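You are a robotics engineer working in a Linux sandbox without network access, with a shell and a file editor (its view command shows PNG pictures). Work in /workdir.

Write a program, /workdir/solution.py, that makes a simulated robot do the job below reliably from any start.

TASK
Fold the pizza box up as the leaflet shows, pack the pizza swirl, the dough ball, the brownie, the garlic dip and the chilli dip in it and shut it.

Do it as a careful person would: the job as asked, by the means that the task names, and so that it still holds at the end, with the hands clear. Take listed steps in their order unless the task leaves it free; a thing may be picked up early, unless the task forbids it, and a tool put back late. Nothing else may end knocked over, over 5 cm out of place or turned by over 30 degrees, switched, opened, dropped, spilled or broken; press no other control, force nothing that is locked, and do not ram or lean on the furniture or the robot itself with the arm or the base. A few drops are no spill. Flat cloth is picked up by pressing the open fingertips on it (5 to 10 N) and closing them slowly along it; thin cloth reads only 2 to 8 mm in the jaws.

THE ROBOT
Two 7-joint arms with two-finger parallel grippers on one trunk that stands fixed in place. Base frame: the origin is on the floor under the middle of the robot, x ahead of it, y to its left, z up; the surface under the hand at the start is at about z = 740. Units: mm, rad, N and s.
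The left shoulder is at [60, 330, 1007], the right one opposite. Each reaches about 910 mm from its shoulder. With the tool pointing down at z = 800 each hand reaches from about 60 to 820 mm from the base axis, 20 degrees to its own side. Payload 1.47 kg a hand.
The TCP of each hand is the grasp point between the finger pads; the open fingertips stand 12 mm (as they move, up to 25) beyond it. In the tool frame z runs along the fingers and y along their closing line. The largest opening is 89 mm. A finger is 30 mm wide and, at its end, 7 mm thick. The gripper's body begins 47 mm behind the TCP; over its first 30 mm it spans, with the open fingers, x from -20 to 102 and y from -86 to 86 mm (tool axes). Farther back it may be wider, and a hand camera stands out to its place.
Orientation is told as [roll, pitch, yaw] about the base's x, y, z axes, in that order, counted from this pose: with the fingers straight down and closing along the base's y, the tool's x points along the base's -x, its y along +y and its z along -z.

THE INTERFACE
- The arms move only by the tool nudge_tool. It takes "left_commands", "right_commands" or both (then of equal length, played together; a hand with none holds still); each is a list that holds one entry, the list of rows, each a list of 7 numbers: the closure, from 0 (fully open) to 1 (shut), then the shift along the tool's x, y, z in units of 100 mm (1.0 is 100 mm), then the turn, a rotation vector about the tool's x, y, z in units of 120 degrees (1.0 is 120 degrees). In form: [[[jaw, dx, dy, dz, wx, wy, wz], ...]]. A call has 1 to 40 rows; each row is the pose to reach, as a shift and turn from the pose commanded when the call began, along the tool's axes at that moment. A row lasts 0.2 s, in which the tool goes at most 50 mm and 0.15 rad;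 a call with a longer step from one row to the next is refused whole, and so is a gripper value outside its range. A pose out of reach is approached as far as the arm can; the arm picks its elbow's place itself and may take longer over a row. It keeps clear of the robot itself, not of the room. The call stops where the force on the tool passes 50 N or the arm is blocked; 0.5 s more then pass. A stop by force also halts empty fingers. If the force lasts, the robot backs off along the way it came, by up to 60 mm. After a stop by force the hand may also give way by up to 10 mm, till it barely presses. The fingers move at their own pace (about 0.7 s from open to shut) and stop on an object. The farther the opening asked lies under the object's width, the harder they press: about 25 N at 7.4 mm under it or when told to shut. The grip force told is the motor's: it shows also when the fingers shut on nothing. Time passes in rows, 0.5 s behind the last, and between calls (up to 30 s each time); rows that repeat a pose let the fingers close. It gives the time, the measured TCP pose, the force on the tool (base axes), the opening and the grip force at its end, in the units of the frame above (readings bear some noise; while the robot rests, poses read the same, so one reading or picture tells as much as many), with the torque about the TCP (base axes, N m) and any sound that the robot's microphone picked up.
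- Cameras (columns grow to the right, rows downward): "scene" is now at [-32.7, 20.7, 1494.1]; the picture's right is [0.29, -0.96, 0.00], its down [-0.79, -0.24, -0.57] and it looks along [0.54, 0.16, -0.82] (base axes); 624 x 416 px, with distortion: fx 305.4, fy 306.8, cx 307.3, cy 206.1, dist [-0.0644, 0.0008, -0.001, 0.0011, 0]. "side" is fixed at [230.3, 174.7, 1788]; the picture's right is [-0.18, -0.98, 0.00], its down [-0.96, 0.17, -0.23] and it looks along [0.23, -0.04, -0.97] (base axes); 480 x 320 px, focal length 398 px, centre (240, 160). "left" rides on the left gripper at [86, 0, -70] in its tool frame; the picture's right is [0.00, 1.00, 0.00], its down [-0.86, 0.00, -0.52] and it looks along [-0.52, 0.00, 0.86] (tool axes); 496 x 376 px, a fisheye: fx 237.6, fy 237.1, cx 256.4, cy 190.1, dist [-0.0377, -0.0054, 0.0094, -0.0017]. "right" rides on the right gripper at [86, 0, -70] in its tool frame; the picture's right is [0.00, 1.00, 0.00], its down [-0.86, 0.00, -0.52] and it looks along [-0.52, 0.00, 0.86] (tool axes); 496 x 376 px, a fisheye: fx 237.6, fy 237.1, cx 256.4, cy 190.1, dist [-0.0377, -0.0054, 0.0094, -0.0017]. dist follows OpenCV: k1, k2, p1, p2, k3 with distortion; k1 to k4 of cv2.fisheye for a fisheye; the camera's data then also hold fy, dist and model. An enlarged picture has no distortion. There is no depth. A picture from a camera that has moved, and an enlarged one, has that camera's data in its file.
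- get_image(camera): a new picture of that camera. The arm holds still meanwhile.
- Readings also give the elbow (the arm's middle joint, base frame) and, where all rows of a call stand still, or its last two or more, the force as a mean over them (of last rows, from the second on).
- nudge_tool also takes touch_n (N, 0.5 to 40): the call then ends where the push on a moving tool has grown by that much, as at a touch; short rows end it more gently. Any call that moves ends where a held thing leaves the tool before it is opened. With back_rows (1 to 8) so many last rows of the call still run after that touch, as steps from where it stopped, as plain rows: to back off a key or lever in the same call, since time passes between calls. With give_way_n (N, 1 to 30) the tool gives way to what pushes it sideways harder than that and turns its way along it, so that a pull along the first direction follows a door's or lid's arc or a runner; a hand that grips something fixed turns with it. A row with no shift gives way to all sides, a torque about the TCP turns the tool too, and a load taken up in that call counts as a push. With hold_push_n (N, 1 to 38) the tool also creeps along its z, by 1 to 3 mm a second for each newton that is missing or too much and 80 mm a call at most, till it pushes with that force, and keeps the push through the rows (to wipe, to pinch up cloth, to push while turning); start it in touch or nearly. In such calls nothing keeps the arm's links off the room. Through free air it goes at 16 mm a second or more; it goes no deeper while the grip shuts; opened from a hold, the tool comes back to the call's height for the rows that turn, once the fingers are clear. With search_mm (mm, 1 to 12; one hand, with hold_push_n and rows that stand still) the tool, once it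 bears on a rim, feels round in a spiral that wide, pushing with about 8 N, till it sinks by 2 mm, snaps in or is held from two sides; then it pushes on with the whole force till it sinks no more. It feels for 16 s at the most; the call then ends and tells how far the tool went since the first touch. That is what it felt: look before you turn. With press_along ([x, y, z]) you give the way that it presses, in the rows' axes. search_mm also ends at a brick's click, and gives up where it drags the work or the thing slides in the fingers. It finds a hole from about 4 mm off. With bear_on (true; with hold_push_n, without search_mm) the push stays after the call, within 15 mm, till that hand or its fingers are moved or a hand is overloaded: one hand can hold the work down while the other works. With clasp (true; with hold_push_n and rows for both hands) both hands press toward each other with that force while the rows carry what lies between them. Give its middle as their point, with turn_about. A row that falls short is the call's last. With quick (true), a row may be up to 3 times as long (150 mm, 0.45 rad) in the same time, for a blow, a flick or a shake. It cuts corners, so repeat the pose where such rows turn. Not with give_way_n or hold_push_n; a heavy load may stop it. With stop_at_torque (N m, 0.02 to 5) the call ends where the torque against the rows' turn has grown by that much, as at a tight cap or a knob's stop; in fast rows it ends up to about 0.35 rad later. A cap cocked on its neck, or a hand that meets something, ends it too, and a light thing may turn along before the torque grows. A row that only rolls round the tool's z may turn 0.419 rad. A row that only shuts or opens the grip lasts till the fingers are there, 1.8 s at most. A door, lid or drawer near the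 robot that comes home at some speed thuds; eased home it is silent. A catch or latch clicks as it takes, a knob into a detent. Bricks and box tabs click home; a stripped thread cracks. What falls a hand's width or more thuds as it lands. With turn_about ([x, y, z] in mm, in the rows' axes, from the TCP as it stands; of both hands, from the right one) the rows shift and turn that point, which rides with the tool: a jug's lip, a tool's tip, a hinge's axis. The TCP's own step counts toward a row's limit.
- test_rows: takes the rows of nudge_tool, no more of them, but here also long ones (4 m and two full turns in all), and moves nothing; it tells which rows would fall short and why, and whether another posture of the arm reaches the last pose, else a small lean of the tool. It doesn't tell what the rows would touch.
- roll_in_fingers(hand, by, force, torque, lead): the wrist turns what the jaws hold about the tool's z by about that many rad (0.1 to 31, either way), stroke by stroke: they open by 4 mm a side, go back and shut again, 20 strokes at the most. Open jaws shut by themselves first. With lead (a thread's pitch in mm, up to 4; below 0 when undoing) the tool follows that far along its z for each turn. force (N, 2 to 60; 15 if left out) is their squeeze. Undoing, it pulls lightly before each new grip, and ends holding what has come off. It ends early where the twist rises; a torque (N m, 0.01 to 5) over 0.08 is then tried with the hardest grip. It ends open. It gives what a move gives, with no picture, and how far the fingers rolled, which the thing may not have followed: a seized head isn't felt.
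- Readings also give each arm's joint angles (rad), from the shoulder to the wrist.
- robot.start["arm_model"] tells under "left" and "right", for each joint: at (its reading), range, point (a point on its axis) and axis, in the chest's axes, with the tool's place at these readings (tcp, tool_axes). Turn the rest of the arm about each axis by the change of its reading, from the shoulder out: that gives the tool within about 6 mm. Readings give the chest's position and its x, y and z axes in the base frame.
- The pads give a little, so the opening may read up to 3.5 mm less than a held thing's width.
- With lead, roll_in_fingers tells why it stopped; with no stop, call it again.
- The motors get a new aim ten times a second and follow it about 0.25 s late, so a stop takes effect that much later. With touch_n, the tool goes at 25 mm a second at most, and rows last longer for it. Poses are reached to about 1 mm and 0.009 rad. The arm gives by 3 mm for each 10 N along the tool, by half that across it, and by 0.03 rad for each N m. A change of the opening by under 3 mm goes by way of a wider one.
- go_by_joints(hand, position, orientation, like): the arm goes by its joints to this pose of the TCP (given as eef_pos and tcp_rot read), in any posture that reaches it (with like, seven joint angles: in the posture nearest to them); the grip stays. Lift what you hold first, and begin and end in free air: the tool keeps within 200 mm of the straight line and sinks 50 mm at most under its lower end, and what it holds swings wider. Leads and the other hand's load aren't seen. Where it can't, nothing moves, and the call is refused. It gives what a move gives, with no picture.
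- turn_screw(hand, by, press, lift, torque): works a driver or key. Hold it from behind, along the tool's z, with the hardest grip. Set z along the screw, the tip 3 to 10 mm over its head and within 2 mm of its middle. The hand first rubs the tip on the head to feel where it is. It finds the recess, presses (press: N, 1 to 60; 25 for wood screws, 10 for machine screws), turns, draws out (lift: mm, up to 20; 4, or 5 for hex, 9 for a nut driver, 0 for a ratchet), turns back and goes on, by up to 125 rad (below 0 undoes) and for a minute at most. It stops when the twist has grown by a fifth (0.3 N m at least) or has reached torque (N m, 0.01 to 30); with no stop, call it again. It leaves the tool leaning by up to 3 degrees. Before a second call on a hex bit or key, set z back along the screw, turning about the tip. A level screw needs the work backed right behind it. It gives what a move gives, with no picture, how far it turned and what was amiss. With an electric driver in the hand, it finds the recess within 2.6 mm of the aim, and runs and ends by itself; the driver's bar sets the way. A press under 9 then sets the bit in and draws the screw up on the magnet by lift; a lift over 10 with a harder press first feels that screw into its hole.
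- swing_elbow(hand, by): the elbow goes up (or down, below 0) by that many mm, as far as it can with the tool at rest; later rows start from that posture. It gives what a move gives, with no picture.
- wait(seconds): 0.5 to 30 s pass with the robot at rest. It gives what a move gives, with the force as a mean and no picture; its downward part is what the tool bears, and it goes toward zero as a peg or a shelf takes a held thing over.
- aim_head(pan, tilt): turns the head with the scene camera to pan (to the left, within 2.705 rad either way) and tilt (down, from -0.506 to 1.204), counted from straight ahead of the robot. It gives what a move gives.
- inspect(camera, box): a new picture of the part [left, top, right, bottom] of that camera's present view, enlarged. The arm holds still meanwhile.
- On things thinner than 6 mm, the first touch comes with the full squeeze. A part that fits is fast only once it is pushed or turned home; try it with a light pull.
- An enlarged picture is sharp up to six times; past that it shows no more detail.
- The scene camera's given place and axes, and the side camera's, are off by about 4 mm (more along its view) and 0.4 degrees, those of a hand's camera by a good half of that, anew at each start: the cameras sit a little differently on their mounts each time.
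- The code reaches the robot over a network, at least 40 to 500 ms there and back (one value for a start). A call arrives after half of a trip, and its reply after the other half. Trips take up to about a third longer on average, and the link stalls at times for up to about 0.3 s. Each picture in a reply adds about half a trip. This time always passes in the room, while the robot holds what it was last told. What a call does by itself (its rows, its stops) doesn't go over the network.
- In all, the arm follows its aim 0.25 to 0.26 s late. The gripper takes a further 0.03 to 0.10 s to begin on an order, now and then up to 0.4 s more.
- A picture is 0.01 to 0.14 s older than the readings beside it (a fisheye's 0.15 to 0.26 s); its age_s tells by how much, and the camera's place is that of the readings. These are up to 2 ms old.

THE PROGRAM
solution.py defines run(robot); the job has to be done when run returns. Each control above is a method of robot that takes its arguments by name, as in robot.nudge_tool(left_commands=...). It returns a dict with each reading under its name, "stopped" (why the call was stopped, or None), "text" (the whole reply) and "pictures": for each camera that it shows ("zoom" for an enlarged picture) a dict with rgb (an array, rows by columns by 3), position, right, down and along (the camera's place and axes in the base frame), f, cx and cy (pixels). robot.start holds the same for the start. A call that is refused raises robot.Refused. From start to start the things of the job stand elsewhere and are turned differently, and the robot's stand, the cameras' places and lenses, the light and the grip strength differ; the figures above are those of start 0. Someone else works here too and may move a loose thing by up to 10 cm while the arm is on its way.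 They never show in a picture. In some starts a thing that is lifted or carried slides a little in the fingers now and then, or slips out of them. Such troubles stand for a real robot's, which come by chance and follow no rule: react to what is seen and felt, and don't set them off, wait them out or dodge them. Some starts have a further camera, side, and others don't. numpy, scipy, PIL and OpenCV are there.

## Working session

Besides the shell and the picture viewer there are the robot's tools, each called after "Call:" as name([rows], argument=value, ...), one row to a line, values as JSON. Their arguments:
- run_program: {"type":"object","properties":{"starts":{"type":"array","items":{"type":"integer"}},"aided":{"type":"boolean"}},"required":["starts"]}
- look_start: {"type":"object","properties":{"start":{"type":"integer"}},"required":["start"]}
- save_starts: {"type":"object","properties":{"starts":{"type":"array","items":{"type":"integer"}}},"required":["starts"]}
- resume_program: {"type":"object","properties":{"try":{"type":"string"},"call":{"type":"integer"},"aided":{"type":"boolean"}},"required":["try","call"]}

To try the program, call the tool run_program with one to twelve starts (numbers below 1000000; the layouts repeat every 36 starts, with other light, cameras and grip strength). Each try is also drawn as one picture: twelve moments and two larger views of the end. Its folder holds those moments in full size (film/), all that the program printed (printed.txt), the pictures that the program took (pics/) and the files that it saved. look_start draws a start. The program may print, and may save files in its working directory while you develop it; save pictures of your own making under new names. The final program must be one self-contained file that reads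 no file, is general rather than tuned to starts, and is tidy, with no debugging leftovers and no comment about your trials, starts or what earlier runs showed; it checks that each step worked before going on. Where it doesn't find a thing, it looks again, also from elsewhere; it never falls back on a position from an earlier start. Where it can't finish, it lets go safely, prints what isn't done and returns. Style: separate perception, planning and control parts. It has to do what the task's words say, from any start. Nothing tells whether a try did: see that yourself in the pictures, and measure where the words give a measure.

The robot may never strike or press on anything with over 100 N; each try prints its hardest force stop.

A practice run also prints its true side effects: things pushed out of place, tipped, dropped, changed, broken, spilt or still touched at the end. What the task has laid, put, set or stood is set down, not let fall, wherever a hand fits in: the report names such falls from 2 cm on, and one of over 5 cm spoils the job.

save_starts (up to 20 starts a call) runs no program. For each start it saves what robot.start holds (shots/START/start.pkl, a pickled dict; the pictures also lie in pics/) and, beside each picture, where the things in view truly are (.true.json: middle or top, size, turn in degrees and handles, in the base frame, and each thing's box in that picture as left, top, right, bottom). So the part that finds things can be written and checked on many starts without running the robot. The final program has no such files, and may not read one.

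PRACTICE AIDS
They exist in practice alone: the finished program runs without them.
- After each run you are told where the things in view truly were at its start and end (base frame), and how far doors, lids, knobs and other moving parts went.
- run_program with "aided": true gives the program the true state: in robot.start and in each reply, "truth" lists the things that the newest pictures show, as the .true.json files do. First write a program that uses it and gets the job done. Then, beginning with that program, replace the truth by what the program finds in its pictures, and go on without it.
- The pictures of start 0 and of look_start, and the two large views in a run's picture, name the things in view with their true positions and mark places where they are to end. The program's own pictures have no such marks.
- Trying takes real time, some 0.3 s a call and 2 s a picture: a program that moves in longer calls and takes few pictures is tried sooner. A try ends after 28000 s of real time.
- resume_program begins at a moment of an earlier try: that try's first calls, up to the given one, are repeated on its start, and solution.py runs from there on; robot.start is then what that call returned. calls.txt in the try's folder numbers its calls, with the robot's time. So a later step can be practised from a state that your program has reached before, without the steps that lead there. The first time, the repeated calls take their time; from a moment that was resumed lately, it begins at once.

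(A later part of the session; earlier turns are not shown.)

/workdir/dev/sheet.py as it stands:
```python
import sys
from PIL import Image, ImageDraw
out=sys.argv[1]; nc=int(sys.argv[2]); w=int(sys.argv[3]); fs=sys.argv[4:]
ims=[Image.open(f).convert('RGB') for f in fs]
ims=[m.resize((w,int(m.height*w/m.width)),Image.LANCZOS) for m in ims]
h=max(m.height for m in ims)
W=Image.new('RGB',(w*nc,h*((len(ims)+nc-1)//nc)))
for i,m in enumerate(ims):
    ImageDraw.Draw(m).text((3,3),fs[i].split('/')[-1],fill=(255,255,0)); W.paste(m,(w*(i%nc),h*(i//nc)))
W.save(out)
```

View /workdir/v.png

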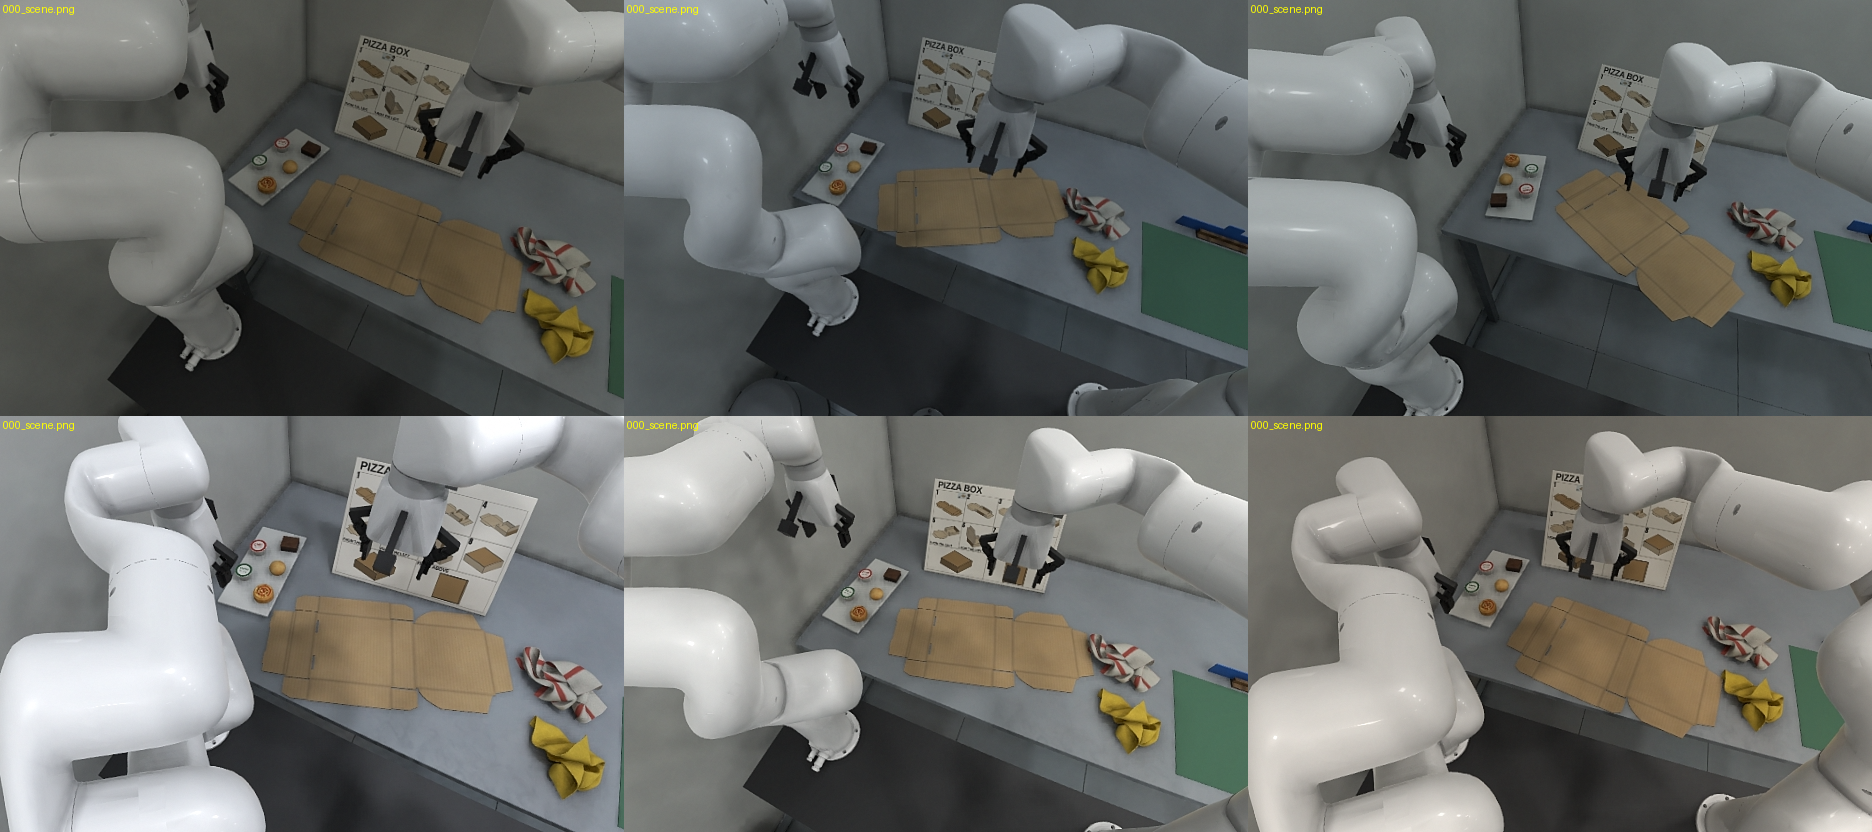

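View /workdir/lay0.png

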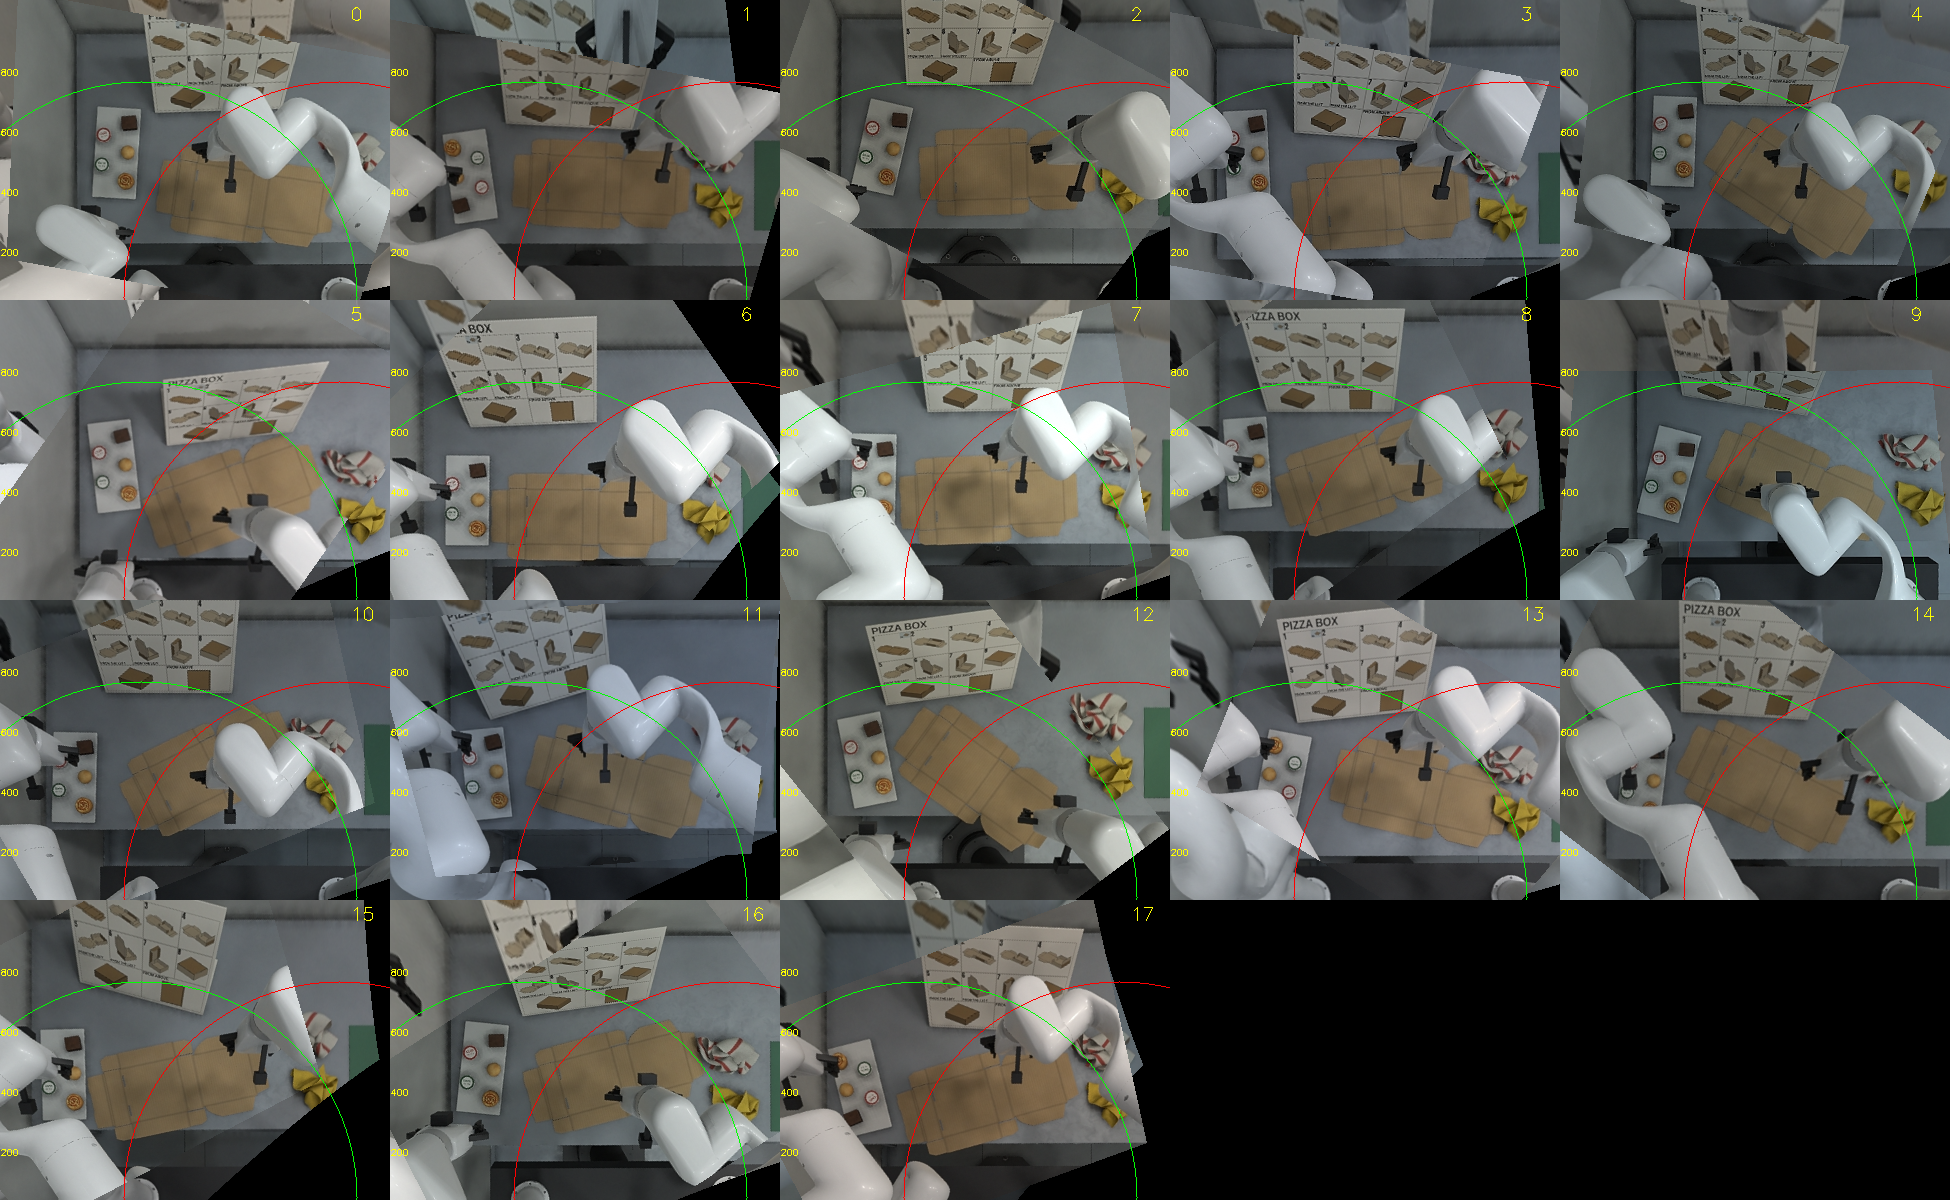

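```bash
cd /workdir; cat dev/layouts.py; python3 - <<'E'
import json,glob,pickle,numpy as np
for i in range(36):
    T={}
    for f in glob.glob(f'shots/{i}/pics/*.true.json'):
        d=json.load(open(f)); d=d if isinstance(d,list) else d.get('things',d)
        for t in d: T[t['name']]=t
    b=T['pizza box']; w=T.get('white serving board'); s=pickle.load(open(f'shots/{i}/start.pkl','rb'))
    print(i,b['centre'],round((b['yaw']+360)%360-180),w['centre'],round(w['yaw']),'L',np.round(s['left_eef_pos']).astype(int),'R',np.round(s['right_eef_pos']).astype(int),round(s['pictures']['scene']['f']))
E
```

```text
import sys; sys.path.insert(0,'dev')
from lib1 import *
S=0.3
xs=np.arange(1050,50,-1/S); ys=np.arange(800,-500,-1/S)
X,Y=np.meshgrid(xs,ys,indexing='ij'); P=np.stack([X,Y,0*X+741],-1)
tiles=[]
for s in range(36):
    st=pickle.load(open(f'shots/{s}/start.pkl','rb')); out=np.zeros(X.shape+(3,),np.uint8)
    for n in ['scene','side']:
        c=st['pictures'][n]; uv=project(c,P).astype(np.float32); im=cv2.remap(c['rgb'],uv[...,0],uv[...,1],cv2.INTER_LINEAR); H,W=c['rgb'].shape[:2]
        ok=(uv[...,0]>2)&(uv[...,0]<W-3)&(uv[...,1]>2)&(uv[...,1]<H-3); out[ok]=im[ok]
    out=np.ascontiguousarray(out)
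    f=lambda x,y:(int((800-y)*S),int((1050-x)*S))
    cv2.circle(out,f(60,-330),int(720*S),(255,0,0)); cv2.circle(out,f(60,330),int(720*S),(0,255,0))
    for x in range(200,1000,200): cv2.putText(out,str(x),f(x,800),0,0.3,(255,255,0))
    cv2.putText(out,str(s),(350,20),0,0.6,(255,255,0))
    tiles.append(out)
for k in range(2):
    t=tiles[18*k:18*k+18]+[tiles[0]*0]*2
    Image.fromarray(np.vstack([np.hstack(t[5*i:5*i+5]) for i in range(4)])).save(f'lay{k}.png')Traceback (most recent call last):
  File "<stdin>", line 8, in <module>
TypeError: 'NoneType' object is not subscriptable
```

```bash
cd /workdir; python3 - <<'E'
import json,glob,pickle,numpy as np
for i in range(36):
    T={}
    for f in glob.glob(f'shots/{i}/pics/*.true.json'):
        d=json.load(open(f)); d=d if isinstance(d,list) else d.get('things',d)
        for t in d: T[t['name']]=t
    b=T['pizza box']; w=T.get('white serving board',{'centre':None,'yaw':0}); s=pickle.load(open(f'shots/{i}/start.pkl','rb'))
    print(i,b['centre'],round((b['yaw']+360)%360-180),w['centre'],round(w['yaw']),'L',np.round(s['left_eef_pos']).astype(int),'R',np.round(s['right_eef_pos']).astype(int),round(s['pictures']['scene']['f']), s['head pan, tilt'])
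print(T['brownie'],T['garlic dip'])
print(s['arm_model']['left'])
E
```

```text
0 [399.0, 62.0, 741.0] -8 None 0 L [ 260  383 1013] R [456  80 999] 305 [0.291, 0.965]
1 [437.0, 176.0, 741.0] -3 [460.0, 528.0, 745.0] 98 L [ 373  529 1081] R [ 462   21 1041] 359 [0.623, 0.935]
2 [477.0, 122.0, 741.0] 2 [558.0, 457.0, 745.0] -103 L [ 378  518 1078] R [ 463    9 1067] 341 [0.499, 0.937]
3 [368.0, 184.0, 741.0] 4 [527.0, 543.0, 745.0] -87 L [ 372  553 1081] R [ 386   69 1055] 296 [0.424, 0.951]
4 [465.0, 97.0, 741.0] -33 None 0 L [ 327  425 1004] R [459  58 976] 318 [0.382, 0.955]
5 [372.0, 111.0, 741.0] 20 None 0 L [ 254  386 1011] R [ 384   77 1058] 349 [0.457, 1.004]
6 [328.0, 257.0, 741.0] -1 [384.0, 545.0, 745.0] -91 L [361 552 980] R [ 388   55 1056] 300 [0.962, 1.14]
7 [382.0, 185.0, 741.0] 3 [449.0, 480.0, 745.0] -91 L [ 448  464 1037] R [460  52 978] 300 [0.405, 0.991]
8 [447.0, 235.0, 741.0] 18 None 0 L [ 420  485 1064] R [461  41 993] 348 [0.592, 0.92]
9 [453.0, 91.0, 741.0] -23 [465.0, 436.0, 745.0] -105 L [ 331  450 1013] R [454  89 992] 343 [0.461, 0.99]
10 [452.0, 175.0, 741.0] 26 [461.0, 546.0, 745.0] -91 L [ 438  468 1059] R [ 387   59 1050] 288 [0.394, 0.976]
11 [464.0, 122.0, 741.0] -15 [471.0, 474.0, 745.0] -84 L [ 450  478 1010] R [454  91 992] 362 [0.456, 0.948]
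12 [509.0, 207.0, 741.0] -36 None 0 L [ 332  436 1040] R [ 390   35 1055] 322 [0.485, 0.904]
13 [413.0, 51.0, 741.0] -13 [449.0, 429.0, 745.0] 79 L [ 441  465 1026] R [ 461   43 1013] 299 [0.351, 0.99]
14 [464.0, 190.0, 741.0] -26 [447.0, 523.0, 745.0] -96 L [ 433  470 1081] R [ 390   40 1048] 330 [0.469, 0.946]
15 [418.0, 288.0, 741.0] 12 None 0 L [ 390  509 1063] R [ 462   28 1012] 282 [0.75, 0.784]
16 [450.0, 133.0, 741.0] 15 [496.0, 487.0, 745.0] -96 L [ 385  463 1068] R [ 461   43 1036] 300 [0.407, 0.939]
17 [371.0, 189.0, 741.0] 15 None 0 L [ 380  516 1081] R [460  49 974] 293 [0.883, 0.901]
18 [477.0, 170.0, 741.0] 8 None 0 L [ 293  456 1018] R [460  49 975] 338 [0.403, 0.859]
19 [617.0, 192.0, 741.0] -1 [543.0, 539.0, 745.0] -87 L [ 436  470 1038] R [460  51 995] 359 [0.469, 0.831]
20 [459.0, 193.0, 741.0] -9 None 0 L [ 376  509 1082] R [458  63 997] 294 [0.459, 0.951]
21 [412.0, 179.0, 741.0] 22 [427.0, 533.0, 745.0] -76 L [ 448  491 1082] R [ 457   72 1045] 338 [0.447, 0.972]
22 [535.0, 128.0, 741.0] 4 [505.0, 420.0, 745.0] -83 L [290 361 996] R [ 460   48 1037] 292 [0.37, 0.901]
23 [427.0, 260.0, 741.0] -10 None 0 L [ 363  493 1082] R [461  42 994] 283 [0.82, 0.96]
24 [484.0, 167.0, 741.0] -3 None 0 L [ 407  433 1083] R [ 388   54 1066] 307 [0.429, 0.901]
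25 [652.0, 48.0, 741.0] -34 None 0 L [ 442  463 1036] R [ 501   -7 1024] 329 [0.328, 0.836]
26 [418.0, 114.0, 741.0] 11 [420.0, 478.0, 745.0] -97 L [ 268  412 1053] R [ 456   78 1050] 315 [0.588, 1.004]
27 [468.0, 181.0, 742.0] 25 [549.0, 548.0, 745.0] -90 L [ 371  497 1072] R [ 386   64 1058] 333 [0.429, 0.916]
28 [416.0, 133.0, 741.0] -17 [441.0, 513.0, 745.0] -108 L [ 402  499 1046] R [ 502   24 1002] 292 [0.557, 0.878]
29 [472.0, 131.0, 741.0] -32 [462.0, 476.0, 745.0] -86 L [ 436  470 1032] R [ 520    9 1041] 341 [0.506, 0.967]
30 [369.0, 121.0, 741.0] 18 [442.0, 488.0, 745.0] -88 L [288 422 986] R [ 514    3 1000] 353 [0.553, 1.021]
31 [374.0, 210.0, 741.0] -1 [515.0, 576.0, 745.0] -85 L [ 431  501 1082] R [ 384   75 1077] 298 [0.658, 0.948]
32 [482.0, 163.0, 741.0] -3 [383.0, 527.0, 745.0] 95 L [ 434  472 1003] R [ 534    1 1014] 338 [0.52, 0.934]
33 [511.0, 159.0, 741.0] -10 [536.0, 478.0, 745.0] -89 L [ 405  518 1082] R [ 462   18 1040] 335 [0.468, 0.906]
34 [552.0, 252.0, 741.0] -25 [460.0, 601.0, 745.0] 93 L [ 413  490 1038] R [ 462   22 1050] 359 [0.546, 0.876]
35 [468.0, 215.0, 741.0] -17 [535.0, 577.0, 745.0] -91 L [ 363  560 1082] R [ 390   34 1068] 355 [0.515, 0.909]
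{'name': 'brownie', 'centre': [630.0, 536.0, 760.0], 'size': [48.0, 42.0, 21.0], 'yaw': 97.0, 'tilt': 0, 'foot_top_z': [750.0, 771.0], 'box': [234, 225, 258, 246]} {'name': 'garlic dip', 'centre': [488.0, 616.0, 762.0], 'size': [47.0, 47.0, 24.0], 'yaw': -91.0, 'tilt': 0, 'foot_top_z': [750.0, 774.0], 'box': [275, 167, 301, 193]}
{'at': [-0.96552, -0.34453, 0.26058, 2.04587, 0.08796, 1.43012, 2.40978], 'range': [[-3.05433, 3.05433], [-2.02458, 2.05949], [-3.05433, 3.05433], [-0.05236, 3.15905], [-3.05433, 3.05433], [-1.65806, 3.10669], [-3.05433, 3.05433]], 'point': [[60.0, 330.0, 0.0], [60.0, 330.0, 0.0], [3.7, 248.6, 275.8], [42.0, 280.2, 292.9], [306.8, 509.0, 321.3], [306.8, 509.0, 321.3], [363.4, 559.8, 224.3]], 'axis': [[0.0, 0.0, -1.0], [-0.8224, 0.5689, 0.0], [0.1921, 0.2777, -0.9413], [-0.6566, 0.7492, 0.087], [-0.7365, -0.6618, 0.1404], [-0.6684, 0.7438, 0.0], [0.0001, 0.0001, 1.0]], 'slides': [False, False, False, False, False, False, False], 'tcp': [363.4, 559.8, 74.5], 'tool_axes': [[-1.0, -0.0003, 0.0001], [-0.0003, 1.0, -0.0001], [-0.0001, -0.0001, -1.0]]}
```

View /workdir/lay1.png

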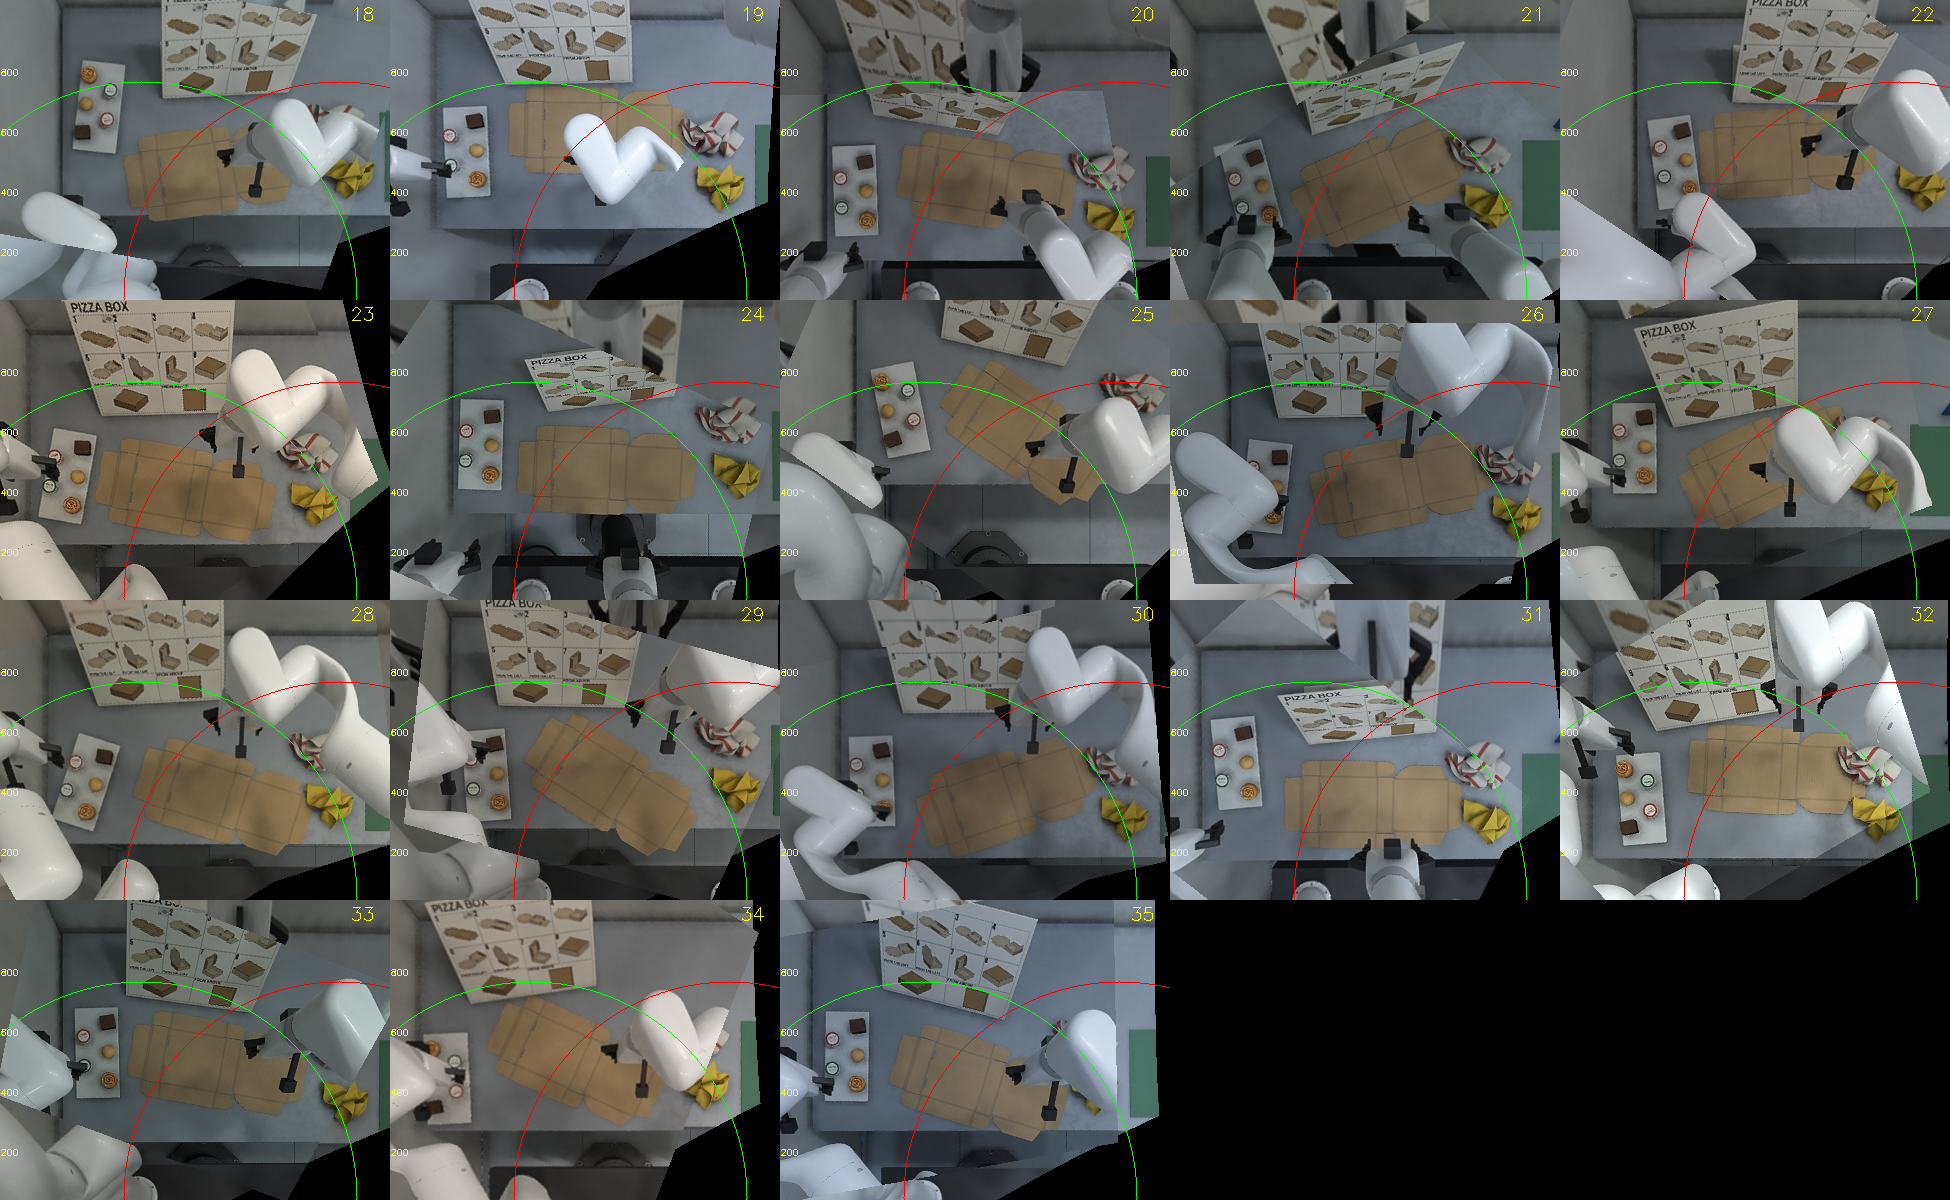

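```bash
cd /workdir; cat runs/045_start2/pics/312_zoom.json; echo; cat runs/045_start2/pics/285_scene.json; echo; python3 -c "
from PIL import Image;print(Image.open('runs/045_start2/pics/312_zoom.png').size)
import json,glob,collections
S=collections.defaultdict(set)
for f in glob.glob('shots/*/pics/*.true.json'):
    d=json.load(open(f)); d=d if isinstance(d,list) else d.get('things',d)
    for t in d:
        if 'size' in t: S[t['name']].add(tuple(t['size']))
for k,v in S.items():print(k,list(v)[:4],len(v))
"; python3 dev/sheet.py v.png 4 480 shots/32/pics/*right.png shots/32/pics/*left.png shots/12/pics/*right.png shots/12/pics/*left.png shots/7/pics/*right.png shots/7/pics/*left.png shots/23/pics/*right.png shots/23/pics/*left.png shots/6/pics/*scene.png shots/32/pics/*scene.png shots/12/pics/*scene.png shots/7/pics/*scene.png
```

```text
{"position": [-36.9, 35.5, 1496.3], "right": [0.4788, -0.8779, 0.0], "down": [-0.7071, -0.3857, -0.5927], "along": [0.5204, 0.2838, -0.8054], "f": 955.3, "cx": 160.9, "cy": 198.2, "age_s": 0.023}
{"position": [-37.2, 35.3, 1496.3], "right": [0.4788, -0.8779, 0.0], "down": [-0.7069, -0.3856, -0.5929], "along": [0.5206, 0.2839, -0.8052], "f": 341.1, "cx": 307.3, "cy": 206.1, "fy": 342.7, "dist": [-0.0644, 0.0008, -0.001, 0.0011, 0], "model": "radial", "age_s": 0.038}
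(624, 414)
pizza box [(183.0, 193.0, 3.0)] 1
pizza swirl [(53.0, 53.0, 23.0)] 1
pizza box inside [(156.0, 156.0)] 1
dough ball [(46.0, 46.0, 29.0)] 1
brownie [(48.0, 42.0, 21.0)] 1
garlic dip [(47.0, 47.0, 24.0)] 1
chilli dip [(47.0, 47.0, 24.0)] 1
white serving board [(145.0, 300.0, 10.0)] 1
pizza box leaflet [(420.0, 193.0, 265.0)] 1
```

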